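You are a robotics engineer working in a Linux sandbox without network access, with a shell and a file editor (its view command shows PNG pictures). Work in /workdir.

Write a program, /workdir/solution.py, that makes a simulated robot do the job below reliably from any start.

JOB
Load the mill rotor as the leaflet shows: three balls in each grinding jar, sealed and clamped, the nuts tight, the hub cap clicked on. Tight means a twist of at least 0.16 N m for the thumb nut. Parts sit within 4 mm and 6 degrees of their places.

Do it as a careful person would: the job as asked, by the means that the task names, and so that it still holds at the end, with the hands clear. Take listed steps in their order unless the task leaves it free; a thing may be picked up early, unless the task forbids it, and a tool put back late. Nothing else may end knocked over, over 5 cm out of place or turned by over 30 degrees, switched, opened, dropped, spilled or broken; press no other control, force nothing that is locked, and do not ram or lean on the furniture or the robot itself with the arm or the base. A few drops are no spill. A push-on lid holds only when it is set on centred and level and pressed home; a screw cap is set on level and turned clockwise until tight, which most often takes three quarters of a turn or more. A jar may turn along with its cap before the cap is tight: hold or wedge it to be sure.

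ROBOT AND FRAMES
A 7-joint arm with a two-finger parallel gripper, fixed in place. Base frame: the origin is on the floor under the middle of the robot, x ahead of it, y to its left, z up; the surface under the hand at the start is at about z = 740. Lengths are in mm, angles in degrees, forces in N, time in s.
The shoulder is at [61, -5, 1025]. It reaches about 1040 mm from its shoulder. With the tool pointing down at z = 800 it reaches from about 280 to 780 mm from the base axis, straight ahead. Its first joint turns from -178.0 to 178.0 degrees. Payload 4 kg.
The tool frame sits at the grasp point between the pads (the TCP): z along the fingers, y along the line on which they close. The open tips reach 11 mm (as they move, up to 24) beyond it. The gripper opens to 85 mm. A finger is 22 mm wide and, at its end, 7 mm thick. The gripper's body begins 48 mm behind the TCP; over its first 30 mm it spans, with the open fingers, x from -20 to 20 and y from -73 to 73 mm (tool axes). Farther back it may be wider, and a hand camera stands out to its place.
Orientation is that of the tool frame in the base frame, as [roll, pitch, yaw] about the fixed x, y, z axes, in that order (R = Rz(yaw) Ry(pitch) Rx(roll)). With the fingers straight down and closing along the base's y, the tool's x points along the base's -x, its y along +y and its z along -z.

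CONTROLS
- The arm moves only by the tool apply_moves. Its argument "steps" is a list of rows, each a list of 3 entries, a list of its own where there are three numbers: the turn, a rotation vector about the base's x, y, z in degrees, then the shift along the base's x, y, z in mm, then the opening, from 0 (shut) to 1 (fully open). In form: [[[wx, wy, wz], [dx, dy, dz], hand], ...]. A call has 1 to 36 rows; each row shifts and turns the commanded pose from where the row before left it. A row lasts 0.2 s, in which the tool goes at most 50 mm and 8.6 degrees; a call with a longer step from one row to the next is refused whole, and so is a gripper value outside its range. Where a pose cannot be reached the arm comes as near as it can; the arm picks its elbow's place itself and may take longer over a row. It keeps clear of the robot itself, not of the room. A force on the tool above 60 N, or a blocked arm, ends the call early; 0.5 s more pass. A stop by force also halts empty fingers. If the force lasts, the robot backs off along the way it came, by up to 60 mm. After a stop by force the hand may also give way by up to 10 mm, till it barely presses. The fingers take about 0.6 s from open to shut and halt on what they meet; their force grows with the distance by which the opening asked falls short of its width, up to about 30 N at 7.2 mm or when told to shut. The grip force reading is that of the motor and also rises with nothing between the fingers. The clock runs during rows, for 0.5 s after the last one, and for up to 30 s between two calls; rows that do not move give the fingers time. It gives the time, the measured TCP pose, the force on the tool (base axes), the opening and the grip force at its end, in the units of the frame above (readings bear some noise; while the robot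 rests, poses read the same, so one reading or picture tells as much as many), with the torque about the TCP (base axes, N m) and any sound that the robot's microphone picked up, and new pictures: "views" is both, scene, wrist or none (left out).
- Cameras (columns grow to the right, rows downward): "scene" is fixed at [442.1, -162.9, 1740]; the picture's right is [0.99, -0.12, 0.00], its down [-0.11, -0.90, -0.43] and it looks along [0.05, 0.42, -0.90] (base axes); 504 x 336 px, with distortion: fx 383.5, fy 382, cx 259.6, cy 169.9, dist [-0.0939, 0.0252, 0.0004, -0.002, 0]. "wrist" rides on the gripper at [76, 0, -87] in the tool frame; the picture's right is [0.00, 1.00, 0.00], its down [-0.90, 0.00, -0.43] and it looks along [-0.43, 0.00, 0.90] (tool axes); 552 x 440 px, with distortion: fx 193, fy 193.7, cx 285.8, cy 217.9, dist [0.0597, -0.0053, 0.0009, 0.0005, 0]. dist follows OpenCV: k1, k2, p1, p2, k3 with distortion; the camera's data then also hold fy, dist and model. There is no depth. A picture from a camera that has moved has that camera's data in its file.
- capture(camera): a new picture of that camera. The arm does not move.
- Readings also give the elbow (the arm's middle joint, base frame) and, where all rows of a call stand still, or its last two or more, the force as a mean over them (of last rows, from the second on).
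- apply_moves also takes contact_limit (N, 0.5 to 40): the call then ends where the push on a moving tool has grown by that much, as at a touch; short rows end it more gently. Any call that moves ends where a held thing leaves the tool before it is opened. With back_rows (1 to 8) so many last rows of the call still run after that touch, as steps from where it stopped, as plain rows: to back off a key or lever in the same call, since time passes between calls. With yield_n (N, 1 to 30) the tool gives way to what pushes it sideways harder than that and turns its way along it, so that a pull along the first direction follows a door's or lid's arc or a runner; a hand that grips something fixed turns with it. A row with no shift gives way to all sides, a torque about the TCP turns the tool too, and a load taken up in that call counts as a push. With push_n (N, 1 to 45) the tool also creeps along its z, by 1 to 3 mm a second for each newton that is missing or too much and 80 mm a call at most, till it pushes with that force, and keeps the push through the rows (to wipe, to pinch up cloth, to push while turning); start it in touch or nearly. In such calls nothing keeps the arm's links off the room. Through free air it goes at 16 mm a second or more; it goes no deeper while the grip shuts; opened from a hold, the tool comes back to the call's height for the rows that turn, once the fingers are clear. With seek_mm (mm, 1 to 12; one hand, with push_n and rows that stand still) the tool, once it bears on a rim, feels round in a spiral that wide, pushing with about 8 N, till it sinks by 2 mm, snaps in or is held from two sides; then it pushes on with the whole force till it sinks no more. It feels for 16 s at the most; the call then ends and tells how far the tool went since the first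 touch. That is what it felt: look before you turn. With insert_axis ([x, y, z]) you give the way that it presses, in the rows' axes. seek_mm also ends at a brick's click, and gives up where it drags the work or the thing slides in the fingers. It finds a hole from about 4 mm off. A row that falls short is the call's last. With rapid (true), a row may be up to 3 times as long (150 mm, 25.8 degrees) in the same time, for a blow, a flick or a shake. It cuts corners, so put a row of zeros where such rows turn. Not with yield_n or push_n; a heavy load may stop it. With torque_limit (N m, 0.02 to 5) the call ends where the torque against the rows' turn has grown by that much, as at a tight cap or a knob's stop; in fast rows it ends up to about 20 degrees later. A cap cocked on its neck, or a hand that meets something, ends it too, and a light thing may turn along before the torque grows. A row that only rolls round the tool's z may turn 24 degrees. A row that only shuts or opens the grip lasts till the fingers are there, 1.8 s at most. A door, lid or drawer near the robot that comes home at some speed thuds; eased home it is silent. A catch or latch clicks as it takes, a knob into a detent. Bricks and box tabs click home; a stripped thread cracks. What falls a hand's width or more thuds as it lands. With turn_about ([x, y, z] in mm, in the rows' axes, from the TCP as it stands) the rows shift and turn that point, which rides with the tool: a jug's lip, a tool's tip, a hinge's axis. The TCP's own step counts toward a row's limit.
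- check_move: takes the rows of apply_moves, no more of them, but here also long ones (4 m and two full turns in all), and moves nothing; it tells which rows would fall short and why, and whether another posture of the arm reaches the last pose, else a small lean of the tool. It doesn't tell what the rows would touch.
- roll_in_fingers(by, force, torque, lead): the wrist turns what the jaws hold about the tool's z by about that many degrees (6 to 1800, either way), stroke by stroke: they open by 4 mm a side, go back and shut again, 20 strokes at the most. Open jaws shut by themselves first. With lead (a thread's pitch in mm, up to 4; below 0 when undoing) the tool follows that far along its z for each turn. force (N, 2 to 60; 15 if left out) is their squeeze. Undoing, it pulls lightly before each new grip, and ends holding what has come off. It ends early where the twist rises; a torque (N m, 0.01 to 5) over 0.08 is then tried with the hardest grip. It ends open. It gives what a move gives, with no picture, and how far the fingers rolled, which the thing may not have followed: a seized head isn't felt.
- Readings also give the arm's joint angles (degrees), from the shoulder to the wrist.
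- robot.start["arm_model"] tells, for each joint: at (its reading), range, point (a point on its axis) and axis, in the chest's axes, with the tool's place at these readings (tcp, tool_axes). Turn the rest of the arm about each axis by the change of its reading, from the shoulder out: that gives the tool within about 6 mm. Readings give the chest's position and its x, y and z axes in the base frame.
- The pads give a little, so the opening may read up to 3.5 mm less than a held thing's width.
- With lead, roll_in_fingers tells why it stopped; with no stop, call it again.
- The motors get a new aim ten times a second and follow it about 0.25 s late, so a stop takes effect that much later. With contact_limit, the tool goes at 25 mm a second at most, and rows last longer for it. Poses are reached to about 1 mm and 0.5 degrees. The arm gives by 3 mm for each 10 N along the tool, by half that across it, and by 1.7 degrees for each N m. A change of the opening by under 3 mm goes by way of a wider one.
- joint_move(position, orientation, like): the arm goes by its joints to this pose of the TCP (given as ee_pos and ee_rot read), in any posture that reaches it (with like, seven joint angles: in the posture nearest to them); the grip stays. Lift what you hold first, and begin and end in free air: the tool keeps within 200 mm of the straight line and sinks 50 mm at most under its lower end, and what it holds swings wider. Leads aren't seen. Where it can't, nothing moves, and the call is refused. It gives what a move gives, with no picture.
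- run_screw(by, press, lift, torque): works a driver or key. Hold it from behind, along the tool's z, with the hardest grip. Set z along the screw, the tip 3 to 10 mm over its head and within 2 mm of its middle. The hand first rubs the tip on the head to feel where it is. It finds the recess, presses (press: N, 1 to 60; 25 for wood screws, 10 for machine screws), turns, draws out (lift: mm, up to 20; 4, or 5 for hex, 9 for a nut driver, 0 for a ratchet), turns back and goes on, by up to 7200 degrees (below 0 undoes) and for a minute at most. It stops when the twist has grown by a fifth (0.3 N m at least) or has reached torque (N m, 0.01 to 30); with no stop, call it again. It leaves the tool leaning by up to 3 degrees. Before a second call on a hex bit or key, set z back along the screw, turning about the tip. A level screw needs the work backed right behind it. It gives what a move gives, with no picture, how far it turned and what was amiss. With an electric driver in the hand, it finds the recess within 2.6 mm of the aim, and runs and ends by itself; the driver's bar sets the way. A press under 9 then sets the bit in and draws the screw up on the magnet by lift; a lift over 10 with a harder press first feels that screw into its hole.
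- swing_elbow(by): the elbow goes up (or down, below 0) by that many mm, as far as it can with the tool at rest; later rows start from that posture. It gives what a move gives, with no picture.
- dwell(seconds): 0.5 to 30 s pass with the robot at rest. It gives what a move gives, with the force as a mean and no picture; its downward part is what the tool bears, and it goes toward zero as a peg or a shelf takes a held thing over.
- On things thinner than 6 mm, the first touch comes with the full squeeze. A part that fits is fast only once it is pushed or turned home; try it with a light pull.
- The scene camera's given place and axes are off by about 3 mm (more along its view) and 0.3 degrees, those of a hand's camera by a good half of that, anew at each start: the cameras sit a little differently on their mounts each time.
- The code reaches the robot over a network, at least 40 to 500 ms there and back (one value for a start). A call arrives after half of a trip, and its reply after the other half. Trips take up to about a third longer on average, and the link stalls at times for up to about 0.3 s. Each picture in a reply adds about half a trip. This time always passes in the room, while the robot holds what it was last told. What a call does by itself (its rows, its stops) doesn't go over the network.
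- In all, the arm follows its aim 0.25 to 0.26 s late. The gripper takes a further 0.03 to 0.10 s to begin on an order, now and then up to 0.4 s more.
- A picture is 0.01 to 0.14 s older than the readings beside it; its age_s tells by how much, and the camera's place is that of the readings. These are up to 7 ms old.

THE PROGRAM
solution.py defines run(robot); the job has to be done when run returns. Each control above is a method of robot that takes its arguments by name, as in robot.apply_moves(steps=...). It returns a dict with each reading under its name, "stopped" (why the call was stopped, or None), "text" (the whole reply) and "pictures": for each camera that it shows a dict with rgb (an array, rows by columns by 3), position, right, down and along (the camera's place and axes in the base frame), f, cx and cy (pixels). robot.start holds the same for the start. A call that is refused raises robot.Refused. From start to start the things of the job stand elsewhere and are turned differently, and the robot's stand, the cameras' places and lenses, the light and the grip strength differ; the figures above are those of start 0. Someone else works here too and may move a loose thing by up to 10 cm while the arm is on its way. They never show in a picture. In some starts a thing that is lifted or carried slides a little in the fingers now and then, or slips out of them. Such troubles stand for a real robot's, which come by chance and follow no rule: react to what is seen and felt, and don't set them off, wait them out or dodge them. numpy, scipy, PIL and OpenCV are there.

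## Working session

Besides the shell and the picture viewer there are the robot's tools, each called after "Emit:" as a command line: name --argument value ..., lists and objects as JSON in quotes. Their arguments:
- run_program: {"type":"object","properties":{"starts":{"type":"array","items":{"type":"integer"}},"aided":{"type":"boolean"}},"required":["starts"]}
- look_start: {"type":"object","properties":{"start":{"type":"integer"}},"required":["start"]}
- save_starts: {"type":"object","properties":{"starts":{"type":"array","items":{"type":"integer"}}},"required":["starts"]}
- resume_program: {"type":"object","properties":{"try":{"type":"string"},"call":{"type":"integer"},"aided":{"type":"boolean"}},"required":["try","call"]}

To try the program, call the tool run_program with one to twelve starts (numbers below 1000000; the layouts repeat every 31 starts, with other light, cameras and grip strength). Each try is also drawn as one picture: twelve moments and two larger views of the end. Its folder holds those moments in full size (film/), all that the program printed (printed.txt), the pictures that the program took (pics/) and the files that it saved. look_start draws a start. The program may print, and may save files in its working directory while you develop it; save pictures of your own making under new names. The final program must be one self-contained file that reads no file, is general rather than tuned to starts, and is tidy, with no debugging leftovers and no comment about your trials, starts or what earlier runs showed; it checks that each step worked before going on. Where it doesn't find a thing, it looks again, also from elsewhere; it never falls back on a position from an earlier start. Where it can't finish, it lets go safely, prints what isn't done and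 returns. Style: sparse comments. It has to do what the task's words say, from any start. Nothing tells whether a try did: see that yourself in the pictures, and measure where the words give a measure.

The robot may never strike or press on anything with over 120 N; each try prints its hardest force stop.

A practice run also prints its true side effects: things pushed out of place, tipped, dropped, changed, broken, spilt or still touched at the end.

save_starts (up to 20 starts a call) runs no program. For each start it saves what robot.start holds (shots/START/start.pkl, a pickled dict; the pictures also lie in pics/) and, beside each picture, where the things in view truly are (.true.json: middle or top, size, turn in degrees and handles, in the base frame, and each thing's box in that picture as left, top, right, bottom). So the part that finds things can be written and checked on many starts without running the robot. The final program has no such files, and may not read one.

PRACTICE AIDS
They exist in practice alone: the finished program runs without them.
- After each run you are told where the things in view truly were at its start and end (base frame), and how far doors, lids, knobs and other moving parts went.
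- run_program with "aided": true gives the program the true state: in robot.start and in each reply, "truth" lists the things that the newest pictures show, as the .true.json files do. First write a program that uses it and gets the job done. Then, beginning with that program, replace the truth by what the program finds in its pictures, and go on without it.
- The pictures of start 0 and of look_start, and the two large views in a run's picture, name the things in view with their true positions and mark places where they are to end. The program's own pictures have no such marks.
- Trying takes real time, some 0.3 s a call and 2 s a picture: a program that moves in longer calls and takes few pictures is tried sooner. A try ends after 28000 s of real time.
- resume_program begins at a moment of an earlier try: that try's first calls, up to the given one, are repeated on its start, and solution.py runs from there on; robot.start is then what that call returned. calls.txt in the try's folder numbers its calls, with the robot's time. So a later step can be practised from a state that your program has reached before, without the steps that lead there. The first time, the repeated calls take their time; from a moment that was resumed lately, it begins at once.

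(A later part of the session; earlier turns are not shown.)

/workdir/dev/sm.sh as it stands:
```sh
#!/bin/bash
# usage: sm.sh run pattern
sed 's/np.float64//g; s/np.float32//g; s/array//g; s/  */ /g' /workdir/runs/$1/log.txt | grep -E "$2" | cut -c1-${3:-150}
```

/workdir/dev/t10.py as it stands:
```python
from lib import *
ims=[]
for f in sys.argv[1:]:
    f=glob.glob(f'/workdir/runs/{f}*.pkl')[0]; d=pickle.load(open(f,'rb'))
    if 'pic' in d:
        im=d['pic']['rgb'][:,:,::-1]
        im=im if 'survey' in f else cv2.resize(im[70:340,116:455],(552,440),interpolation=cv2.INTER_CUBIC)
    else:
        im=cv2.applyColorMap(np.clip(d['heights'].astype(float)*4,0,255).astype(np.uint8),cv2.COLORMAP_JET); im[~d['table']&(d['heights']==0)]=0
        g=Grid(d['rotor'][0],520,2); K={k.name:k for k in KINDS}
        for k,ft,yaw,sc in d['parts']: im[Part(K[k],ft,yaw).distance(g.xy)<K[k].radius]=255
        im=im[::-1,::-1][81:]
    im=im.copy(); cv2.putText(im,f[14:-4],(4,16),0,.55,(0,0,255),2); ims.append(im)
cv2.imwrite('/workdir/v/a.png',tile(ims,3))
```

Emit:
run_program --starts '[26,30,31,32,33,34,35,36,37,38,39,40]'

```text
start 26: the program ran to its end; ended at 679 s after 307 calls; force stops 0; side effects: none; picture: runs/028_start26/film.png
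truly, at the start (base frame, mm): mill rotor middle [679.0, 230.0, 798.0], turned -49.0 degrees; grinding jar middle [582.0, 360.0, 767.0], turned 134.0 degrees; grinding ball middle [528.0, 392.0, 748.0], turned 115.0 degrees; grinding ball middle [525.0, 65.0, 748.0], turned -160.0 degrees; grinding ball middle [411.0, 162.0, 748.0], turned 10.0 degrees; seal ring middle [372.0, 287.0, 758.0], turned 46.0 degrees; grinding jar lid middle [484.0, 292.0, 751.0], turned 62.0 degrees; clamp bar middle [834.0, 140.0, 746.0], turned -43.0 degrees; grinding jar middle [507.0, 485.0, 767.0], turned -91.0 degrees; grinding ball middle [337.0, 230.0, 748.0], turned 98.0 degrees; grinding ball middle [627.0, -40.0, 748.0], turned -146.0 degrees; seal ring middle [431.0, 230.0, 758.0], turned 46.0 degrees; grinding jar lid middle [433.0, 395.0, 751.0], turned 44.0 degrees; clamp bar middle [847.0, 93.0, 746.0], turned -45.0 degrees; hub cap middle [692.0, -49.0, 749.0], turned -40.0 degrees; thumb nut middle [566.0, 2.0, 748.0], turned 169.0 degrees
truly, at the end (base frame, mm): mill rotor middle [679.0, 230.0, 798.0], turned -49.0 degrees; grinding jar middle [642.0, 274.0, 791.0], turned 135.0 degrees; seal ring middle [641.0, 274.0, 810.0], turned 43.0 degrees; grinding jar lid middle [718.0, 185.0, 824.0], turned 63.0 degrees; clamp bar middle [718.0, 187.0, 841.0], turned -49.0 degrees; grinding jar middle [718.0, 186.0, 791.0], turned -87.0 degrees; grinding jar lid middle [643.0, 273.0, 824.0], turned 43.0 degrees; clamp bar middle [641.0, 274.0, 841.0], turned 131.0 degrees; hub cap middle [679.0, 230.0, 789.0], turned -34.0 degrees; thumb nut middle [566.0, 2.0, 748.0], turned 169.0 degrees; thumb nut middle [685.0, 158.0, 856.0], turned 3.0 degrees; thumb nut middle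 [944.0, 161.0, 748.0], turned 158.0 degrees; thumb nut middle [616.0, 32.0, 748.0], turned 12.0 degrees; ball rest middle [543.0, 122.0, 744.0], turned -45.0 degrees
Trying again: stopped in row 7: the held thing left the tool; the commanded pose is now the measured one
Trying again: the arm does not reach its aim
Trying again: the arm does not reach its aim
Trying again: the arm does not reach its aim
Trying again: the arm does not reach its aim
Trying again: the arm does not reach its aim
Trying again: the arm does not reach its aim
Trying again: the arm does not reach its aim
Trying again: the arm does not reach its aim
Trying again: the arm does not reach its aim
Trying again: the arm does not reach its aim
Trying again: the arm does not reach its aim
Not done: thumb nut, thumb nut, thumb nut

start 30: the program ran to its end; ended at 1366 s after 538 calls; force stops 0; side effects: none; picture: runs/028_start30/film.png
truly, at the start (base frame, mm): mill rotor middle [622.0, 230.0, 798.0], turned 47.0 degrees; grinding jar middle [545.0, 395.0, 767.0], turned -165.0 degrees; grinding ball middle [481.0, 154.0, 756.0], turned 153.0 degrees; grinding ball middle [450.0, 245.0, 748.0], turned 49.0 degrees; grinding ball middle [584.0, -73.0, 748.0], turned -28.0 degrees; seal ring middle [305.0, 306.0, 758.0], turned 41.0 degrees; grinding jar lid middle [471.0, 304.0, 751.0], turned -51.0 degrees; clamp bar middle [696.0, 87.0, 746.0], turned -44.0 degrees; grinding jar middle [436.0, 450.0, 767.0], turned -146.0 degrees; grinding ball middle [415.0, 83.0, 748.0], turned 10.0 degrees; grinding ball middle [247.0, 265.0, 748.0], turned -13.0 degrees; grinding ball middle [445.0, 57.0, 748.0], turned -135.0 degrees; seal ring middle [359.0, 245.0, 758.0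], turned 41.0 degrees; grinding jar lid middle [377.0, 363.0, 751.0], turned -16.0 degrees; clamp bar middle [745.0, 63.0, 746.0], turned 144.0 degrees; hub cap middle [598.0, 53.0, 749.0], turned 39.0 degrees
truly, at the end (base frame, mm): mill rotor middle [622.0, 230.0, 798.0], turned 47.0 degrees; seal ring middle [663.0, 273.0, 810.0], turned 30.0 degrees; grinding jar lid middle [663.0, 273.0, 824.0], turned -53.0 degrees; clamp bar middle [583.0, 188.0, 841.0], turned -133.0 degrees; grinding jar middle [584.0, 187.0, 791.0], turned -119.0 degrees; seal ring middle [582.0, 187.0, 810.0], turned 7.0 degrees; grinding jar lid middle [583.0, 187.0, 824.0], turned -15.0 degrees; clamp bar middle [662.0, 273.0, 841.0], turned -133.0 degrees; hub cap middle [622.0, 230.0, 789.0], turned 46.0 degrees; thumb nut middle [551.0, 217.0, 856.0], turned -144.0 degrees; thumb nut middle [630.0, 302.0, 856.0], turned -166.0 degrees; thumb nut middle [693.0, 243.0, 856.0], turned -28.0 degrees; thumb nut middle [614.0, 158.0, 856.0], turned 10.0 degrees; leaflet middle [752.0, 411.0, 873.0], turned -46.0 degrees; large crucible middle [830.0, 48.0, 760.0], turned 45.0 degrees; ball rest middle [478.0, 124.0, 744.0], turned -41.0 degrees
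Trying again: stopped in row 7: the held thing left the tool; the commanded pose is now the measured one
Trying again: the fallen jar is not where it was seen
Trying again: stopped in row 3: the held thing left the tool; the commanded pose is now the measured one
Trying again: the thumb nut has slipped
Trying again: stopped in row 3: the held thing left the tool; the commanded pose is now the measured one
Trying again: the fingers did not close on the thumb nut
The rotor is loaded.

start 31: the program ran to its end; ended at 997 s after 441 calls; force stops 0; side effects: none; picture: runs/028_start31/film.png
truly, at the start (base frame, mm): mill rotor middle [604.0, 254.0, 798.0], turned -45.0 degrees; grinding jar middle [502.0, 368.0, 767.0], turned -32.0 degrees; grinding ball middle [462.0, 182.0, 756.0], turned 24.0 degrees; grinding ball middle [627.0, -37.0, 748.0], turned -100.0 degrees; grinding ball middle [396.0, 170.0, 748.0], turned 114.0 degrees; seal ring middle [318.0, 293.0, 758.0], turned 45.0 degrees; grinding jar lid middle [427.0, 421.0, 751.0], turned 151.0 degrees; clamp bar middle [773.0, 158.0, 746.0], turned -42.0 degrees; grinding jar middle [476.0, 488.0, 767.0], turned 153.0 degrees; grinding ball middle [275.0, 240.0, 748.0], turned -86.0 degrees; grinding ball middle [375.0, 124.0, 748.0], turned 78.0 degrees; seal ring middle [376.0, 236.0, 758.0], turned 45.0 degrees; grinding jar lid middle [429.0, 299.0, 751.0], turned -60.0 degrees; clamp bar middle [835.0, 127.0, 746.0], turned -39.0 degrees; hub cap middle [536.0, -2.0, 749.0], turned -54.0 degrees; thumb nut middle [668.0, 29.0, 748.0], turned -119.0 degrees
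truly, at the end (base frame, mm): mill rotor middle [604.0, 254.0, 798.0], turned -45.0 degrees; grinding jar middle [562.0, 294.0, 791.0], turned -31.0 degrees; seal ring middle [561.0, 294.0, 810.0], turned 47.0 degrees; grinding jar lid middle [563.0, 295.0, 824.0], turned 153.0 degrees; clamp bar middle [644.0, 213.0, 841.0], turned -45.0 degrees; grinding jar middle [646.0, 213.0, 791.0], turned 144.0 degrees; seal ring middle [645.0, 212.0, 810.0], turned 44.0 degrees; grinding jar lid middle [646.0, 212.0, 824.0], turned -59.0 degrees; clamp bar middle [562.0, 295.0, 841.0], turned -45.0 degrees; hub cap middle [604.0, 254.0, 789.0], turned -59.0 degrees; thumb nut middle [532.0, 264.0, 856.0], turned 0.0 degrees; thumb nut middle [615.0, 183.0, 856.0], turned 151.0 degrees; thumb nut middle [675.0, 244.0, 856.0], turned -84.0 degrees; thumb nut middle [592.0, 325.0, 856.0], turned -13.0 degrees; leaflet middle [765.0, 414.0, 873.0], turned -45.0 degrees; ball rest middle [472.0, 122.0, 744.0], turned -45.0 degrees
Trying again: the thumb nut is not where it was seen
The rotor is loaded.

start 32: the program ran to its end; ended at 1197 s after 517 calls; force stops 0; side effects: none; picture: runs/028_start32/film.png
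truly, at the start (base frame, mm): mill rotor middle [695.0, 294.0, 798.0], turned -43.0 degrees; grinding jar middle [583.0, 480.0, 767.0], turned -45.0 degrees; grinding ball middle [574.0, 105.0, 748.0], turned 163.0 degrees; grinding ball middle [395.0, 251.0, 748.0], turned 132.0 degrees; grinding ball middle [344.0, 292.0, 748.0], turned -14.0 degrees; seal ring middle [377.0, 368.0, 758.0], turned 41.0 degrees; grinding jar lid middle [541.0, 407.0, 751.0], turned 34.0 degrees; clamp bar middle [840.0, 235.0, 746.0], turned -44.0 degrees; grinding jar middle [553.0, 564.0, 767.0], turned 141.0 degrees; grinding ball middle [559.0, 339.0, 748.0], turned -52.0 degrees; grinding ball middle [458.0, 239.0, 748.0], turned -116.0 degrees; grinding ball middle [630.0, 136.0, 748.0], turned 92.0 degrees; seal ring middle [431.0, 306.0, 758.0], turned 41.0 degrees; grinding jar lid middle [445.0, 441.0, 751.0], turned 54.0 degrees; clamp bar middle [879.0, 191.0, 746.0], turned -28.0 degrees; hub cap middle [788.0, 84.0, 749.0], turned -106.0 degrees
truly, at the end (base frame, mm): mill rotor middle [695.0, 294.0, 798.0], turned -43.0 degrees; grinding jar middle [738.0, 254.0, 791.0], turned 8.0 degrees; seal ring middle [652.0, 334.0, 810.0], turned 42.0 degrees; grinding jar lid middle [737.0, 254.0, 824.0], turned 35.0 degrees; clamp bar middle [737.0, 255.0, 841.0], turned -44.0 degrees; grinding jar middle [653.0, 334.0, 791.0], turned 120.0 degrees; seal ring middle [739.0, 254.0, 810.0], turned 43.0 degrees; grinding jar lid middle [654.0, 335.0, 824.0], turned 55.0 degrees; clamp bar middle [653.0, 334.0, 841.0], turned -43.0 degrees; hub cap middle [695.0, 294.0, 789.0], turned -107.0 degrees; thumb nut middle [767.0, 286.0, 856.0], turned -43.0 degrees; thumb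 nut middle [708.0, 223.0, 856.0], turned -133.0 degrees; thumb nut middle [682.0, 365.0, 856.0], turned 145.0 degrees; leaflet middle [836.0, 485.0, 873.0], turned -45.0 degrees; ball rest middle [543.0, 192.0, 744.0], turned -45.0 degrees; seal rest middle [404.0, 337.0, 750.0], turned -49.0 degrees
The rotor is loaded.

start 33: the program ran to its end; ended at 979 s after 450 calls; force stops 0; side effects: none; picture: runs/028_start33/film.png
truly, at the start (base frame, mm): mill rotor middle [664.0, 195.0, 798.0], turned -42.0 degrees; grinding jar middle [590.0, 332.0, 767.0], turned -134.0 degrees; grinding ball middle [572.0, -6.0, 756.0], turned -111.0 degrees; grinding ball middle [685.0, -62.0, 748.0], turned 16.0 degrees; grinding ball middle [671.0, -115.0, 748.0], turned 17.0 degrees; seal ring middle [364.0, 227.0, 758.0], turned 59.0 degrees; grinding jar lid middle [520.0, 277.0, 751.0], turned -46.0 degrees; clamp bar middle [733.0, 47.0, 746.0], turned -65.0 degrees; grinding jar middle [542.0, 384.0, 767.0], turned -44.0 degrees; grinding ball middle [295.0, 195.0, 748.0], turned 61.0 degrees; grinding ball middle [473.0, 382.0, 748.0], turned -139.0 degrees; grinding ball middle [805.0, 124.0, 748.0], turned 103.0 degrees; seal ring middle [435.0, 185.0, 758.0], turned 59.0 degrees; grinding jar lid middle [441.0, 319.0, 751.0], turned 37.0 degrees; clamp bar middle [839.0, 23.0, 746.0], turned 126.0 degrees; hub cap middle [452.0, 46.0, 749.0], turned -129.0 degrees
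truly, at the end (base frame, mm): mill rotor middle [664.0, 195.0, 798.0], turned -42.0 degrees; grinding jar middle [708.0, 155.0, 791.0], turned -108.0 degrees; seal ring middle [707.0, 155.0, 810.0], turned 61.0 degrees; grinding jar lid middle [708.0, 155.0, 824.0], turned -44.0 degrees; clamp bar middle [707.0, 156.0, 841.0], turned -42.0 degrees; grinding jar middle [620.0, 233.0, 791.0], turned -40.0 degrees; seal ring middle [620.0, 233.0, 810.0], turned 66.0 degrees; grinding jar lid middle [621.0, 234.0, 824.0], turned 34.0 degrees; clamp bar middle [622.0, 234.0, 841.0], turned 137.0 degrees; hub cap middle [664.0, 195.0, 789.0], turned -128.0 degrees; thumb nut middle [736.0, 187.0, 856.0], turned 130.0 degrees; thumb nut middle [650.0, 265.0, 856.0], turned -102.0 degrees; thumb nut middle [678.0, 124.0, 856.0], turned 31.0 degrees; thumb nut middle [592.0, 202.0, 856.0], turned 26.0 degrees; leaflet middle [836.0, 343.0, 873.0], turned -45.0 degrees; ball rest middle [547.0, 53.0, 744.0], turned -48.0 degrees
The rotor is loaded.

start 34: the program ran to its end; ended at 1093 s after 443 calls; force stops 0; side effects: none; picture: runs/028_start34/film.png
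truly, at the start (base frame, mm): mill rotor middle [522.0, 313.0, 798.0], turned -45.0 degrees; grinding jar middle [475.0, 498.0, 767.0], turned -65.0 degrees; grinding ball middle [562.0, 146.0, 748.0], turned -160.0 degrees; grinding ball middle [528.0, -48.0, 748.0], turned -143.0 degrees; grinding ball middle [501.0, 153.0, 748.0], turned 49.0 degrees; seal ring middle [249.0, 361.0, 758.0], turned 43.0 degrees; grinding jar lid middle [390.0, 416.0, 751.0], turned 65.0 degrees; clamp bar middle [675.0, 227.0, 746.0], turned -14.0 degrees; grinding jar middle [423.0, 587.0, 767.0], turned 51.0 degrees; grinding ball middle [255.0, 260.0, 748.0], turned 96.0 degrees; grinding ball middle [184.0, 333.0, 748.0], turned 1.0 degrees; grinding ball middle [212.0, 300.0, 748.0], turned 15.0 degrees; seal ring middle [305.0, 301.0, 758.0], turned 43.0 degrees; grinding jar lid middle [318.0, 461.0, 751.0], turned -121.0 degrees; clamp bar middle [722.0, 156.0, 746.0], turned -46.0 degrees; hub cap middle [602.0, 112.0, 749.0], turned 6.0 degrees
truly, at the end (base frame, mm): mill rotor middle [522.0, 313.0, 798.0], turned -45.0 degrees; grinding jar middle [564.0, 271.0, 791.0], turned -57.0 degrees; seal ring middle [480.0, 352.0, 810.0], turned 41.0 degrees; grinding jar lid middle [482.0, 352.0, 824.0], turned 73.0 degrees; clamp bar middle [564.0, 272.0, 841.0], turned -45.0 degrees; grinding jar middle [481.0, 352.0, 791.0], turned 12.0 degrees; seal ring middle [565.0, 272.0, 810.0], turned 41.0 degrees; grinding jar lid middle [565.0, 271.0, 824.0], turned -123.0 degrees; clamp bar middle [480.0, 354.0, 841.0], turned -44.0 degrees; hub cap middle [522.0, 313.0, 789.0], turned 4.0 degrees; thumb nut middle [511.0, 384.0, 856.0], turned -104.0 degrees; thumb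 nut middle [451.0, 323.0, 856.0], turned -89.0 degrees; thumb nut middle [594.0, 303.0, 856.0], turned 125.0 degrees; leaflet middle [694.0, 485.0, 873.0], turned -45.0 degrees; ball rest middle [402.0, 192.0, 744.0], turned -45.0 degrees; seal rest middle [277.0, 331.0, 750.0], turned -47.0 degrees
Trying again: the fingers did not close on the lid
The rotor is loaded.

start 35: the program ran to its end; ended at 1043 s after 465 calls; force stops 0; side effects: none; picture: runs/028_start35/film.png
truly, at the start (base frame, mm): mill rotor middle [627.0, 349.0, 798.0], turned -47.0 degrees; grinding jar middle [527.0, 520.0, 767.0], turned 34.0 degrees; grinding ball middle [304.0, 328.0, 748.0], turned 138.0 degrees; grinding ball middle [561.0, 193.0, 756.0], turned -21.0 degrees; grinding ball middle [539.0, 105.0, 748.0], turned -128.0 degrees; seal ring middle [336.0, 421.0, 758.0], turned 37.0 degrees; grinding jar lid middle [468.0, 413.0, 751.0], turned 42.0 degrees; clamp bar middle [786.0, 237.0, 746.0], turned -46.0 degrees; grinding jar middle [414.0, 482.0, 767.0], turned -145.0 degrees; grinding ball middle [697.0, 213.0, 748.0], turned -116.0 degrees; grinding ball middle [429.0, 293.0, 748.0], turned 164.0 degrees; grinding ball middle [507.0, 122.0, 748.0], turned 24.0 degrees; seal ring middle [385.0, 356.0, 758.0], turned 37.0 degrees; grinding jar lid middle [455.0, 604.0, 751.0], turned 109.0 degrees; clamp bar middle [863.0, 216.0, 746.0], turned -45.0 degrees; hub cap middle [665.0, 173.0, 749.0], turned 146.0 degrees
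truly, at the end (base frame, mm): mill rotor middle [627.0, 349.0, 798.0], turned -47.0 degrees; grinding jar middle [666.0, 308.0, 791.0], turned 8.0 degrees; seal ring middle [667.0, 307.0, 810.0], turned 36.0 degrees; grinding jar lid middle [666.0, 306.0, 824.0], turned 46.0 degrees; clamp bar middle [667.0, 308.0, 841.0], turned -47.0 degrees; grinding jar middle [587.0, 391.0, 791.0], turned -142.0 degrees; seal ring middle [588.0, 390.0, 810.0], turned 39.0 degrees; grinding jar lid middle [587.0, 390.0, 824.0], turned 110.0 degrees; clamp bar middle [586.0, 391.0, 841.0], turned -47.0 degrees; hub cap middle [627.0, 349.0, 789.0], turned 147.0 degrees; thumb nut middle [635.0, 278.0, 856.0], turned -149.0 degrees; thumb nut middle [698.0, 337.0, 856.0], turned 16.0 degrees; thumb nut middle [555.0, 362.0, 856.0], turned 107.0 degrees; thumb nut middle [618.0, 421.0, 856.0], turned 162.0 degrees; leaflet middle [783.0, 534.0, 873.0], turned -45.0 degrees; ball rest middle [508.0, 228.0, 744.0], turned -45.0 degrees
The rotor is loaded.

start 36: the program ran to its end; ended at 1043 s after 419 calls; force stops 0; side effects: none; picture: runs/028_start36/film.png
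truly, at the start (base frame, mm): mill rotor middle [592.0, -178.0, 798.0], turned -134.0 degrees; grinding jar middle [559.0, 123.0, 767.0], turned 41.0 degrees; grinding ball middle [381.0, -203.0, 748.0], turned -125.0 degrees; grinding ball middle [432.0, -222.0, 748.0], turned 15.0 degrees; grinding ball middle [516.0, 58.0, 748.0], turned 168.0 degrees; seal ring middle [660.0, 116.0, 758.0], turned -45.0 degrees; grinding jar lid middle [689.0, -30.0, 751.0], turned -39.0 degrees; clamp bar middle [498.0, -277.0, 746.0], turned -143.0 degrees; grinding jar middle [728.0, 39.0, 767.0], turned -48.0 degrees; grinding ball middle [641.0, 12.0, 748.0], turned 46.0 degrees; grinding ball middle [546.0, -21.0, 748.0], turned -86.0 degrees; grinding ball middle [496.0, -92.0, 756.0], turned -72.0 degrees; seal ring middle [602.0, 58.0, 758.0], turned -45.0 degrees; grinding jar lid middle [775.0, -63.0, 751.0], turned -14.0 degrees; clamp bar middle [434.0, -329.0, 746.0], turned -139.0 degrees; hub cap middle [356.0, -175.0, 749.0], turned -134.0 degrees
truly, at the end (base frame, mm): mill rotor middle [592.0, -178.0, 798.0], turned -134.0 degrees; grinding jar middle [552.0, -220.0, 791.0], turned 47.0 degrees; seal ring middle [632.0, -136.0, 810.0], turned -44.0 degrees; grinding jar lid middle [552.0, -220.0, 824.0], turned -40.0 degrees; clamp bar middle [633.0, -137.0, 841.0], turned -134.0 degrees; grinding jar middle [633.0, -137.0, 791.0], turned -54.0 degrees; seal ring middle [551.0, -221.0, 810.0], turned -45.0 degrees; grinding jar lid middle [634.0, -137.0, 824.0], turned -12.0 degrees; clamp bar middle [552.0, -220.0, 841.0], turned -134.0 degrees; hub cap middle [592.0, -178.0, 789.0], turned -132.0 degrees; thumb nut middle [664.0, -166.0, 856.0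], turned 163.0 degrees; thumb nut middle [602.0, -106.0, 856.0], turned -61.0 degrees; thumb nut middle [521.0, -190.0, 856.0], turned 104.0 degrees; leaflet middle [738.0, -348.0, 873.0], turned -134.0 degrees; ball rest middle [456.0, -79.0, 744.0], turned -130.0 degrees; seal rest middle [631.0, 87.0, 750.0], turned -135.0 degrees
Trying again: the thumb nut is not where it was seen
The rotor is loaded.

start 37: the program ran to its end; ended at 1078 s after 458 calls; force stops 0; side effects: none; picture: runs/028_start37/film.png
truly, at the start (base frame, mm): mill rotor middle [616.0, 217.0, 798.0], turned -42.0 degrees; grinding jar middle [535.0, 349.0, 767.0], turned 36.0 degrees; grinding ball middle [580.0, 39.0, 748.0], turned 47.0 degrees; grinding ball middle [544.0, -23.0, 748.0], turned -31.0 degrees; grinding ball middle [342.0, 315.0, 748.0], turned 87.0 degrees; seal ring middle [299.0, 249.0, 758.0], turned 47.0 degrees; grinding jar lid middle [480.0, 291.0, 751.0], turned 45.0 degrees; clamp bar middle [730.0, 90.0, 746.0], turned 98.0 degrees; grinding jar middle [443.0, 389.0, 767.0], turned 92.0 degrees; grinding ball middle [598.0, 382.0, 748.0], turned -142.0 degrees; grinding ball middle [640.0, -112.0, 748.0], turned -66.0 degrees; grinding ball middle [422.0, 226.0, 748.0], turned -91.0 degrees; seal ring middle [359.0, 193.0, 758.0], turned 47.0 degrees; grinding jar lid middle [568.0, 552.0, 751.0], turned 73.0 degrees; clamp bar middle [828.0, 142.0, 746.0], turned 60.0 degrees; hub cap middle [443.0, 172.0, 749.0], turned -8.0 degrees
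truly, at the end (base frame, mm): mill rotor middle [616.0, 217.0, 798.0], turned -42.0 degrees; grinding jar middle [659.0, 179.0, 791.0], turned 47.0 degrees; seal ring middle [572.0, 254.0, 810.0], turned 101.0 degrees; grinding jar lid middle [660.0, 180.0, 824.0], turned 47.0 degrees; clamp bar middle [658.0, 177.0, 841.0], turned 138.0 degrees; grinding jar middle [573.0, 255.0, 791.0], turned 87.0 degrees; seal ring middle [659.0, 178.0, 810.0], turned 45.0 degrees; grinding jar lid middle [573.0, 255.0, 824.0], turned 72.0 degrees; clamp bar middle [572.0, 255.0, 841.0], turned 138.0 degrees; hub cap middle [616.0, 217.0, 789.0], turned -6.0 degrees; thumb nut middle [544.0, 224.0, 856.0], turned 168.0 degrees; thumb nut middle [630.0, 146.0, 856.0], turned 68.0 degrees; thumb nut middle [688.0, 209.0, 856.0], turned 154.0 degrees; thumb nut middle [602.0, 287.0, 856.0], turned -90.0 degrees; leaflet middle [800.0, 379.0, 873.0], turned -45.0 degrees; ball rest middle [508.0, 86.0, 744.0], turned -45.0 degrees
Trying again: the seal ring has shifted in the fingers
Trying again: the thumb nut is not where it was seen
The rotor is loaded.

start 38: the program ran to its end; ended at 1168 s after 482 calls; force stops 0; side effects: none; picture: runs/028_start38/film.png
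truly, at the start (base frame, mm): mill rotor middle [653.0, 249.0, 798.0], turned -45.0 degrees; grinding jar middle [548.0, 396.0, 767.0], turned 39.0 degrees; grinding ball middle [365.0, 245.0, 748.0], turned 52.0 degrees; grinding ball middle [731.0, -18.0, 748.0], turned -120.0 degrees; grinding ball middle [710.0, 38.0, 748.0], turned 78.0 degrees; seal ring middle [384.0, 318.0, 758.0], turned 49.0 degrees; grinding jar lid middle [512.0, 313.0, 751.0], turned 47.0 degrees; clamp bar middle [810.0, 156.0, 746.0], turned -9.0 degrees; grinding jar middle [569.0, 477.0, 767.0], turned 44.0 degrees; grinding ball middle [326.0, 272.0, 748.0], turned 52.0 degrees; grinding ball middle [479.0, 364.0, 748.0], turned -39.0 degrees; grinding ball middle [441.0, 150.0, 748.0], turned 101.0 degrees; seal ring middle [446.0, 264.0, 758.0], turned 49.0 degrees; grinding jar lid middle [435.0, 415.0, 751.0], turned -125.0 degrees; clamp bar middle [869.0, 97.0, 746.0], turned -52.0 degrees; hub cap middle [414.0, 189.0, 749.0], turned 51.0 degrees
truly, at the end (base frame, mm): mill rotor middle [654.0, 249.0, 798.0], turned -45.0 degrees; grinding jar middle [694.0, 207.0, 791.0], turned 22.0 degrees; seal ring middle [613.0, 292.0, 810.0], turned 44.0 degrees; grinding jar lid middle [611.0, 292.0, 824.0], turned 32.0 degrees; clamp bar middle [696.0, 207.0, 841.0], turned -45.0 degrees; grinding jar middle [612.0, 291.0, 791.0], turned 48.0 degrees; seal ring middle [694.0, 207.0, 810.0], turned 45.0 degrees; grinding jar lid middle [694.0, 207.0, 824.0], turned -124.0 degrees; clamp bar middle [612.0, 290.0, 841.0], turned -45.0 degrees; hub cap middle [654.0, 249.0, 789.0], turned 55.0 degrees; thumb nut middle [643.0, 320.0, 856.0], turned 63.0 degrees; thumb nut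 middle [664.0, 177.0, 856.0], turned -129.0 degrees; thumb nut middle [582.0, 259.0, 856.0], turned -152.0 degrees; thumb nut middle [725.0, 238.0, 856.0], turned -82.0 degrees; leaflet middle [836.0, 414.0, 873.0], turned -45.0 degrees; ball rest middle [543.0, 122.0, 744.0], turned -45.0 degrees
Trying again: stopped in row 7: the held thing left the tool; the commanded pose is now the measured one
The rotor is loaded.

start 39: the program ran to its end; ended at 1348 s after 485 calls; force stops 0; side effects: none; picture: runs/028_start39/film.png
truly, at the start (base frame, mm): mill rotor middle [629.0, 271.0, 798.0], turned -46.0 degrees; grinding jar middle [532.0, 411.0, 767.0], turned 48.0 degrees; grinding ball middle [565.0, 457.0, 748.0], turned -122.0 degrees; grinding ball middle [441.0, 236.0, 748.0], turned 148.0 degrees; grinding ball middle [684.0, 99.0, 748.0], turned -180.0 degrees; seal ring middle [331.0, 332.0, 758.0], turned 57.0 degrees; grinding jar lid middle [475.0, 347.0, 751.0], turned 39.0 degrees; clamp bar middle [810.0, 192.0, 746.0], turned -54.0 degrees; grinding jar middle [484.0, 499.0, 767.0], turned -172.0 degrees; grinding ball middle [400.0, 194.0, 748.0], turned 64.0 degrees; grinding ball middle [668.0, -20.0, 748.0], turned -131.0 degrees; grinding ball middle [511.0, 197.0, 756.0], turned 113.0 degrees; seal ring middle [400.0, 287.0, 758.0], turned 57.0 degrees; grinding jar lid middle [412.0, 418.0, 751.0], turned 130.0 degrees; clamp bar middle [853.0, 144.0, 746.0], turned -39.0 degrees; hub cap middle [563.0, 57.0, 749.0], turned -173.0 degrees
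truly, at the end (base frame, mm): mill rotor middle [629.0, 271.0, 798.0], turned -46.0 degrees; grinding jar middle [670.0, 229.0, 791.0], turned 32.0 degrees; seal ring middle [669.0, 229.0, 810.0], turned 57.0 degrees; grinding jar lid middle [589.0, 313.0, 824.0], turned 2.0 degrees; clamp bar middle [669.0, 230.0, 841.0], turned -46.0 degrees; grinding jar middle [589.0, 314.0, 791.0], turned -161.0 degrees; seal ring middle [589.0, 314.0, 810.0], turned 57.0 degrees; grinding jar lid middle [670.0, 229.0, 824.0], turned 130.0 degrees; clamp bar middle [589.0, 313.0, 841.0], turned -46.0 degrees; hub cap middle [629.0, 271.0, 789.0], turned -175.0 degrees; thumb nut middle [619.0, 343.0, 856.0], turned 102.0 degrees; thumb nut middle [557.0, 283.0, 856.0], turned -109.0 degrees; thumb nut middle [700.0, 259.0, 856.0], turned 95.0 degrees; thumb nut middle [638.0, 199.0, 856.0], turned 91.0 degrees; leaflet middle [800.0, 449.0, 873.0], turned -45.0 degrees; ball rest middle [508.0, 157.0, 744.0], turned -45.0 degrees
Trying again: the lid has shifted in the fingers
Trying again: stopped in row 9: the held thing left the tool; the commanded pose is now the measured one
Trying again: stopped in row 11: the held thing left the tool; the commanded pose is now the measured one
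The rotor is loaded.

start 40: the program ran to its end; ended at 1180 s after 482 calls; force stops 0; side effects: none; picture: runs/028_start40/film.png
truly, at the start (base frame, mm): mill rotor middle [663.0, 242.0, 798.0], turned -45.0 degrees; grinding jar middle [375.0, 206.0, 767.0], turned -144.0 degrees; grinding ball middle [649.0, 72.0, 748.0], turned 169.0 degrees; grinding ball middle [707.0, -58.0, 748.0], turned -133.0 degrees; grinding ball middle [602.0, 102.0, 756.0], turned 128.0 degrees; seal ring middle [380.0, 306.0, 758.0], turned 45.0 degrees; grinding jar lid middle [488.0, 311.0, 751.0], turned -150.0 degrees; clamp bar middle [776.0, 109.0, 746.0], turned 140.0 degrees; grinding jar middle [587.0, 414.0, 767.0], turned 102.0 degrees; grinding ball middle [731.0, 20.0, 748.0], turned -124.0 degrees; grinding ball middle [625.0, 45.0, 748.0], turned 131.0 degrees; grinding ball middle [531.0, 354.0, 748.0], turned -147.0 degrees; seal ring middle [438.0, 248.0, 758.0], turned 45.0 degrees; grinding jar lid middle [496.0, 452.0, 751.0], turned 150.0 degrees; clamp bar middle [884.0, 127.0, 746.0], turned -52.0 degrees; hub cap middle [598.0, -12.0, 749.0], turned -51.0 degrees
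truly, at the end (base frame, mm): mill rotor middle [663.0, 242.0, 798.0], turned -45.0 degrees; grinding jar middle [622.0, 283.0, 791.0], turned -147.0 degrees; seal ring middle [621.0, 282.0, 810.0], turned 43.0 degrees; grinding jar lid middle [623.0, 282.0, 824.0], turned -149.0 degrees; clamp bar middle [704.0, 202.0, 841.0], turned 135.0 degrees; grinding jar middle [703.0, 201.0, 791.0], turned 87.0 degrees; seal ring middle [704.0, 201.0, 810.0], turned 43.0 degrees; grinding jar lid middle [703.0, 201.0, 824.0], turned 151.0 degrees; clamp bar middle [623.0, 283.0, 841.0], turned -45.0 degrees; hub cap middle [663.0, 242.0, 789.0], turned -48.0 degrees; thumb nut middle [673.0, 170.0, 856.0], turned -62.0 degrees; thumb nut middle [652.0, 313.0, 856.0], turned 137.0 degrees; thumb nut middle [734.0, 231.0, 856.0], turned 35.0 degrees; thumb nut middle [592.0, 252.0, 856.0], turned -75.0 degrees; leaflet middle [817.0, 410.0, 873.0], turned -45.0 degrees; ball rest middle [543.0, 122.0, 744.0], turned -45.0 degrees
Not certain: a jar may hold fewer than three balls
The rotor is loaded.
```

```bash
cd /workdir/dev; ./sm.sh 028_start26 "." 330 | tail -42 | head -24; tail -28 /workdir/runs/028_start26/calls.log | sed 's/  */ /g' | cut -c1-230 | head -22
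```

```text
rotor [-0.13 0.13 0.22] 0.45
guide [0.13 0.04] 0.94
nut touch True [ 0. -0.05 -0.3 ]
tug [ 0.5 -2.8 -6.8] 0.0 6
stroke 478 False [-0.6 -0.4 -0.33] [-0.8 -2.5 -0.5] [-0.03 -0.01 0.02]
stroke 766 False [-0.4 -0.1 -0.23] [ 0.7 -4.2 1. ] [0. 0.01 0. ]
stroke 1054 False [-0.3 -0.1 -0.73] [-2. -2.3 -0.3] [ 0.01 -0.02 0.04]
stroke 1342 False [ 0.2 0.6 -1.03] [ 2.5 -0.2 -0.8] [ 0.07 0.01 -0.02]
stroke 1630 False [-0.6 -0.7 -0.53] [ 1. -3.5 0.5] [ 0. -0.02 0. ]
stroke 1860 False [-0.3 0.6 -0.44] [-2.5 -2.3 0.5] [0. 0.08 0.01]
stroke 2134 True [-0.2 -0.2 0.52] [1. 0.1 1.6] [-0.04 -0.04 -0.18]
twist 0.16 2140
twist 0.06 2146
stroke 2146 True [ 0.6 -0.4 0.85] [-1.8 -0.2 0.7] [ 0.02 0.02 -0.03]
twist 0.21 2152
twist 0.28 2158
[65 done t=623 call 270]
verify thumb nut [-0.13 0.08 -0.03] -0.0 0.84
PLAN thumb nut (-58.0, -43.0) 7.9 False (28.5, 3, 14, 24, 0, 0) 138 89
 TEXT 273 ['out of reach, approached as far as the arm can: row 16 (row 16: joint 6 at its end (1 is at the shoulder); short by 3.0 mm and 3.0 degrees)']
TROUBLE the arm does not reach its aim 
 TEXT 276 ['out of reach, approached as far as the arm can: row 2 (row 2: joint 6 at its end (1 is at the shoulder); short by 5.0 mm and 0.0 degrees)']
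TROUBLE the arm does not reach its aim 
 TEXT 279 ['out of reach, approached as far as the arm can: row 1 (row 1: joint 6 at its end (1 is at the shoulder); short by 5.0 mm and 0.0 degrees)']
278 645.0 1 [ 596.8 32.4 1108. ] [178.3, -21.7, 131.4] F [-0.1, 0.6, 0.3] [0.03, 0.0, 0.03] g 58.8 0.1 j [-12, 48, -29, 28, 2, 118, 122] 
279 646.0 4 [ 592.4 33.1 1116. ] [178.2, -21.6, 131.0] F [0.0, 1.0, -1.1] [-0.05, 0.04, -0.02] g 58.8 0.0 j [-13, 48, -29, 28, 2, 118, 122] 
280 647.6 4 [ 592.5 32.9 1115.8] [178.2, -21.6, 130.9] F [-0.4, -0.3, -0.1] [-0.03, -0.01, 0.0] g 58.8 0.0 j [-13, 48, -29, 29, 2, 118, 122] 
281 648.8 1 [ 592.5 32.9 1115.9] [178.2, -21.6, 130.9] F [-0.8, 1.3, -0.2] [0.0, 0.0, 0.0] g 67.0 0.1 j [-13, 48, -29, 29, 2, 118, 122] 
282 649.9 4 [ 588. 32.8 1123. ] [177.6, -21.3, 131.1] F [0.6, 0.1, 0.1] [0.04, -0.01, 0.01] g 67.0 0.0 j [-13, 46, -29, 30, 2, 117, 122] 
283 651.5 4 [ 587.9 33. 1123.1] [177.6, -21.3, 131.1] F [-1.3, 0.8, 0.0] [0.0, -0.03, 0.0] g 67.0 0.1 j [-13, 46, -29, 30, 2, 117, 122] 
284 652.7 1 [ 587.9 33. 1123.1] [177.6, -21.3, 131.1] F [0.3, 0.4, -0.7] [0.02, -0.03, -0.02] g 74.5 0.1 j [-13, 46, -29, 30, 2, 117, 122] 
285 653.7 4 [ 582.8 33.4 1131.4] [177.4, -21.2, 131.2] F [-0.5, -0.6, 0.4] [0.03, 0.0, -0.02] g 74.5 0.0 j [-14, 46, -33, 30, 4, 118, 120] 
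286 655.3 4 [ 583. 33.5 1131.3] [177.5, -21.2, 131.2] F [-1.3, 0.0, -0.3] [0.01, 0.0, -0.01] g 74.5 0.1 j [-14, 46, -33, 30, 4, 118, 120] 
287 656.6 1 [ 583. 33.5 1131.3] [177.4, -21.2, 131.2] F [-0.3, 0.9, 0.8] [0.0, 0.02, 0.02] g 82.8 0.2 j [-14, 46, -33, 30, 4, 118, 120] 
288 657.6 4 [ 578.2 32.9 1137.9] [176.8, -20.8, 131.4] F [-0.6, -0.5, -0.5] [-0.03, -0.02, -0.02] g 82.8 0.1 j [-15, 44, -33, 31, 3, 117, 120] 
289 659.2 4 [ 578.2 33.1 1137.9] [176.9, -20.9, 131.4] F [0.0, 0.7, -0.1] [0.01, -0.02, 0.02] g 82.8 0.1 j [-15, 44, -33, 31, 3, 117, 120] 
290 660.2 1 [ 578.2 33.1 1137.9] [176.9, -20.9, 131.4] F [-0.4, -0.1, 0.5] [0.0, 0.02, 0.02] g 82.8 0.0 j [-15, 44, -33, 31, 3, 117, 120] 
291 661.2 4 [ 574.4 33.2 1146. ] [176.8, -20.8, 130.9] F [-0.9, -0.7, 0.3] [0.01, 0.02, 0.02] g 82.8 0.1 j [-15, 44, -34, 31, 3, 118, 120] 
292 662.8 4 [ 574.3 33.3 1145.9] [176.9, -20.9, 130.9] F [-0.3, 0.1, -0.1] [-0.01, -0.03, 0.03] g 82.8 0.0 j [-15, 44, -34, 31, 3, 118, 120] 
293 663.8 1 [ 574.3 33.3 1146. ] [176.9, -20.9, 130.9] F [0.9, 0.3, 0.2] [-0.01, 0.01, 0.02] g 82.8 0.1 j [-15, 44, -34, 31, 3, 118, 120] 
294 664.8 4 [ 570.6 33.5 1152.7] [176.2, -20.5, 131.1] F [0.0, -0.3, 0.5] [0.0, -0.04, 0.02] g 82.8 0.1 j [-15, 43, -34, 32, 3, 118, 120] 
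295 666.6 4 [ 570.7 33.5 1152.8] [176.2, -20.5, 131.1] F [-0.4, 0.2, -0.3] [0.01, -0.01, 0.02] g 82.8 0.0 j [-15, 43, -34, 32, 3, 118, 120] 
296 667.6 1 [ 570.7 33.5 1152.8] [176.2, -20.5, 131.1] F [-0.3, 0.2, 0.1] [0.02, -0.01, -0.02] g 82.8 0.1 j [-15, 43, -34, 32, 3, 118, 120] 
297 668.8 4 [ 565.7 33.3 1161.2] [175.6, -20.2, 130.8] F [1.2, 0.5, -0.7] [-0.01, -0.01, 0.01] g 82.8 0.0 j [-17, 42, -37, 33, 4, 117, 118] 
298 670.4 4 [ 565.6 33.4 1161.3] [175.6, -20.2, 130.8] F [0.0, -1.0, -0.7] [0.01, 0.03, 0.0] g 82.8 0.1 j [-17, 42, -37, 33, 4, 117, 118] 
299 671.4 1 [ 565.6 33.4 1161.3] [175.6, -20.2, 130.8] F [-1.4, 0.8, -0.3] [-0.01, -0.02, 0.01] g 82.8 0.1 j [-17, 42, -37, 33, 4, 117, 118] 
```

```bash
cd /workdir/dev; ./sm.sh 028_start40 "spots|balls|hover ball|  ball|^ ball|bench|TROUBLE" 200; ./sm.sh 028_start34 "TROUBLE|grip .* 27.5|hover lid|^ lid|bench" 200;  ./sm.sh 028_start30 "TROUBLE|bench|RIGHT|close|^ jar|^ thumb|PLAN thumb|grip .* 28|hover thumb|anyhow jar" 200
```

```text
 ball 0.84[625. 44. 740.] 0.78[601. 102. 748.] 0.75[649. 72. 740.] 0.62[731. 20. 740.] 0.60[531. 355. 740.] 0.49[708. -59. 740.] 0.18[476. 249. 740.]
[10 bench t=41 call 13]
hover ball [530.69 354.71 740. ] [(([-0.67, -1.25, 0. ]), 0.82)]
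hover ball [731.04 19.82 740. ] [(([-1.06, -0.06, 0. ]), 0.91)]
hover ball [601.14 102.33 748. ] [(([-1.26, 0.41, 0. ]), 0.78)]
[26 balls t=194 call 87]
spots [1.03, 0.03]
[27 balls t=197 call 88]
spots [1.04, 0.06]
[28 balls t=202 call 89]
spots [1.06]
 ball 0.80[625. 44. 740.] 0.74[649. 72. 740.] 0.54[708. -58. 740.] 0.22[676. 176. 762.] 0.19[475. 249. 740.]
[38 bench t=238 call 102]
hover ball [624.61 43.61 740. ] [(([-0.84, 0.71, 0. ]), 0.83)]
hover ball [649.11 71.61 740. ] [(([-1.76, 0.83, 0. ]), 0.79)]
hover ball [707.57 -58.48 740. ] [(([-1.5, 1. , 0. ]), 0.86)]
[45 balls t=336 call 137]
spots [0.85, 0.83, 0.78, 0.03]
 lid 0.82[391. 416. 740.] 0.78[319. 461. 740.] 0.14[239. 360. 740.] 
[10 bench t=41 call 13]
hover lid [318.57 461.3 740. ] [(([-0.05, -0.22, 0. ]), 0.8)] 0.75
grip 28.0 27.5
hover lid [390.68 415.56 740. ] [(([0.02, 0.11, 0. ]), 0.89)] 0.87
grip 0.0 27.5
TROUBLE the fingers did not close on the lid 
 lid 0.72[330. 428. 740.] 
[53 bench t=378 call 179]
hover lid [330.3 428.16 740. ] [(([0.12, 0.41, 0. ]), 0.81)] 0.79
grip 27.6 27.5
 jar 0.54[436. 450. 740.] 0.50[545. 396. 740.] 0.23[ 720. -159. 740.] 
 thumb nut 0.96[627. -13. 740.] 0.93[546. -23. 740.] 0.84[938. 194. 740.] 0.78[489. 3. 740.] 0.18[ 774. -112. 740.] 
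[10 bench t=38 call 13]
TROUBLE stopped in row 7: the held thing left the tool; the commanded pose is now the measured one 
anyhow jar [559.25 396.29 740. ] 0.53/2/-81 0.33/11/-89 0.32/90/109 0.30/90/111 0.29/149/101 0.26/178/-6
 jar 0.55[559. 396. 740.] 0.55[436. 450. 740.] 
 thumb nut 0.96[546. -22. 740.] 0.95[627. -13. 740.] 0.81[938. 194. 740.] 0.80[489. 3. 740.] 
[24 bench t=128 call 47]
[28 close t=186 call 59]
[29 close t=189 call 60]
[30 close t=193 call 61]
anyhow jar [559.25 396.29 740. ] 0.25/1/121 0.24/177/175 0.18/30/-151 0.17/95/-126 0.16/129/-143 0.16/155/-177
TROUBLE the fallen jar is not where it was seen 
anyhow jar [559.12 396.35 740. ] 0.56/2/-78 0.35/32/-67 0.34/151/114 0.28/91/108 0.27/155/129 0.25/91/103
anyhow jar [554. 395.77 740. ] 0.54/2/-76 0.35/150/113 0.34/32/-67 0.28/91/115 0.26/91/108 0.26/150/82
 jar 0.33[559. 397. 740.] 
 thumb nut 0.98[546. -23. 740.] 0.98[627. -13. 740.] 0.81[489. 3. 740.] 0.77[938. 193. 740.] 
[40 bench t=235 call 77]
[41 close t=269 call 78]
[42 close t=273 call 79]
[43 close t=277 call 80]
anyhow jar [559.12 396.99 740. ] 0.41/1/116 0.21/153/177 0.19/93/-126 0.18/91/152 0.18/35/-179 0.18/152/-60
PLAN thumb nut (-58.0, 43.0) 5.1 False (28.5, 3, 14, 0, 0, 0) -43 168
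hover thumb nut [545.87 -22.75 740. ] [(([ 0.03, -0.41, 0. ]), 1.0)] 1.0
grip 27.5 28.5
TROUBLE stopped in row 3: the held thing left the tool; the commanded pose is now the measured one 
 thumb nut 0.96[627. -13. 740.] 0.96[545. -23. 740.] 0.83[938. 194. 740.] 0.78[489. 3. 740.]
[89 bench t=591 call 251]
PLAN thumb nut (-58.0, 43.0) 4.2 False (28.5, 3, 14, 0, 0, 0) 24 168
hover thumb nut [627.05 -13.12 740. ] [(([-0.3 , -0.46, 0. ]), 1.0)] 1.0
grip 28.7 28.5
TROUBLE the thumb nut has slipped 
TROUBLE stopped in row 3: the held thing left the tool; the commanded pose is now the measured one 
 thumb nut 0.98[545. -23. 740.] 0.90[624. -2. 740.] 0.87[489. 3. 740.] 0.82[938. 194. 740.]
[105 bench t=658 call 278]
PLAN thumb nut (-58.0, 43.0) 5.9 False (28.5, 3, 14, 16, 0, 0) 57 168
hover thumb nut [544.95 -22.74 740. ] [(([-0.05, -0.53, 0. ]), 1.0)] 1.0
grip 28.3 28.5
PLAN thumb nut (-58.0, -43.0) 2.4 False (28.5, 3, 14, 0, 0, 0) 140 160
hover thumb nut [489.42 3.08 740. ] [(([ 0.24, -0.53, 0. ]), 1.0)] 1.0
grip 0.0 28.5
TROUBLE the fingers did not close on the thumb nut 
 thumb nut 0.95[624. -2. 740.] 0.91[555. -3. 740.] 0.82[938. 193. 740.]
[119 bench t=888 call 351]
PLAN thumb nut (-58.0, -43.0) 9.1 True (28.5, 3, 14, 40, 0, 0) 37 66
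hover thumb nut [938.44 193.41 740. ] [(([-0.21, 0.14, 0. ]), 0.9)] 0.9
grip 28.8 28.5
PLAN thumb nut (-58.0, -43.0) 3.4 False (28.5, 3, 14, 0, 0, 0) 66 160
hover thumb nut [684.19 65.82 740. ] [(([ 0.3 , -0.11, 0. ]), 0.98)]
grip 28.5 28.5
[124 close t=1061 call 421]
[125 close t=1065 call 422]
[126 close t=1068 call 423]
PLAN thumb nut (58.0, 43.0) 6.0 False (28.5, 3, 14, 0, 0, 0) -100 172
hover thumb nut [623.63 -2.53 740. ] [(([0.01, 0.3 , 0. ]), 1.0)]
grip 28.9 28.5
[130 close t=1215 call 477]
[131 close t=1219 call 478]
[132 close t=1223 call 479]
PLAN thumb nut (58.0, -43.0) 5.9 False (28.5, 3, 14, 0, 0, 0) -100 165
hover thumb nut [555.25 -3.44 740. ] [(([-0.1, 0.1, 0. ]), 0.98)]
grip 29.0 28.5
```

```bash
cd /workdir/dev; grep -E "^27[0-7] " /workdir/runs/028_start26/calls.log | sed 's/  */ /g' | cut -c1-200; ./sm.sh 028_start26 "bench|^ thumb|TROUBLE" | head -8; ls /workdir/runs/028_start26/*bench*; python3 t10.py 028_start26/0??_bench 028_start40/026 028_start40/027 028_start40/028 028_start40/045; python3 - <<'E'
import glob
print(glob.glob('/workdir/runs/028_start26/*_bench.pkl'))
E
```

```text
270 622.7 4 [684.2 158.4 916. ] [179.7, 0.0, 146.7] F [0.5, 1.4, 0.1] [0.03, 0.02, -0.02] g 43.0 0.0 j [-3, 62, -59, 46, 49, 89, 111] 
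271 627.0 9 [ 447.9 98. 1091.1] [179.9, -0.2, 146.7] F [-0.7, -0.2, 0.2] [0.02, 0.04, 0.01] g 43.0 0.0 j [-34, 30, -79, 83, 29, 91, 103] 
272 634.0 0 joint [ 447.7 98.1 1089.4] [179.8, -0.1, 14.1] F [0.5, -0.7, 1.1] [-0.03, -0.01, 0.01] g 43.0 0.1 j [13, 12, -1, 85, 0, 83, 0] 
273 638.0 25 [ 605.5 31.7 1090.1] [178.9, -22.2, 131.1] F [-0.2, -0.6, 0.1] [-0.04, 0.02, -0.01] g 43.0 0.1 j [-10, 50, -19, 28, -5, 117, 125] 
274 639.8 4 [ 605.4 31.9 1090.4] [179.0, -22.1, 131.1] F [-0.4, -0.1, 0.5] [0.0, -0.02, -0.04] g 43.0 0.0 j [-10, 50, -19, 28, -5, 117, 125] 
275 641.0 1 [ 605.4 31.9 1090.4] [179.0, -22.1, 131.1] F [0.6, 0.4, -0.3] [0.0, -0.02, 0.0] g 50.9 0.0 j [-10, 50, -19, 28, -5, 117, 125] 
276 642.2 4 [ 596.8 32.2 1108. ] [178.3, -21.7, 131.4] F [0.4, 0.2, 0.1] [0.03, -0.03, 0.01] g 50.9 0.0 j [-12, 48, -29, 28, 2, 118, 122] 
277 643.8 4 [ 596.8 32.4 1108. ] [178.3, -21.7, 131.4] F [0.2, 0.5, 0.8] [-0.02, 0.0, 0.03] g 50.9 0.0 j [-12, 48, -29, 28, 2, 118, 122] 
 thumb nut 0.98[617. 32. 740.] 0.96[748. 3. 740.] 0.75[944. 161. 740.] 0.71[566. 2. 740.] 0.23[905. -65. 740.] 
[10 bench t=40 call 13]
TROUBLE stopped in row 7: the held thing left the tool; the commanded pose is now the measured one 
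 thumb nut 0.98[748. 3. 740.] 0.94[616. 32. 740.] 0.93[944. 161. 740.] 0.75[566. 2. 740.]
[59 bench t=440 call 206]
TROUBLE the arm does not reach its aim 
TROUBLE the arm does not reach its aim 
TROUBLE the arm does not reach its aim 
/workdir/runs/028_start26/010_bench.pkl
/workdir/runs/028_start26/059_bench.pkl
['/workdir/runs/028_start26/059_bench.pkl', '/workdir/runs/028_start26/010_bench.pkl']
```

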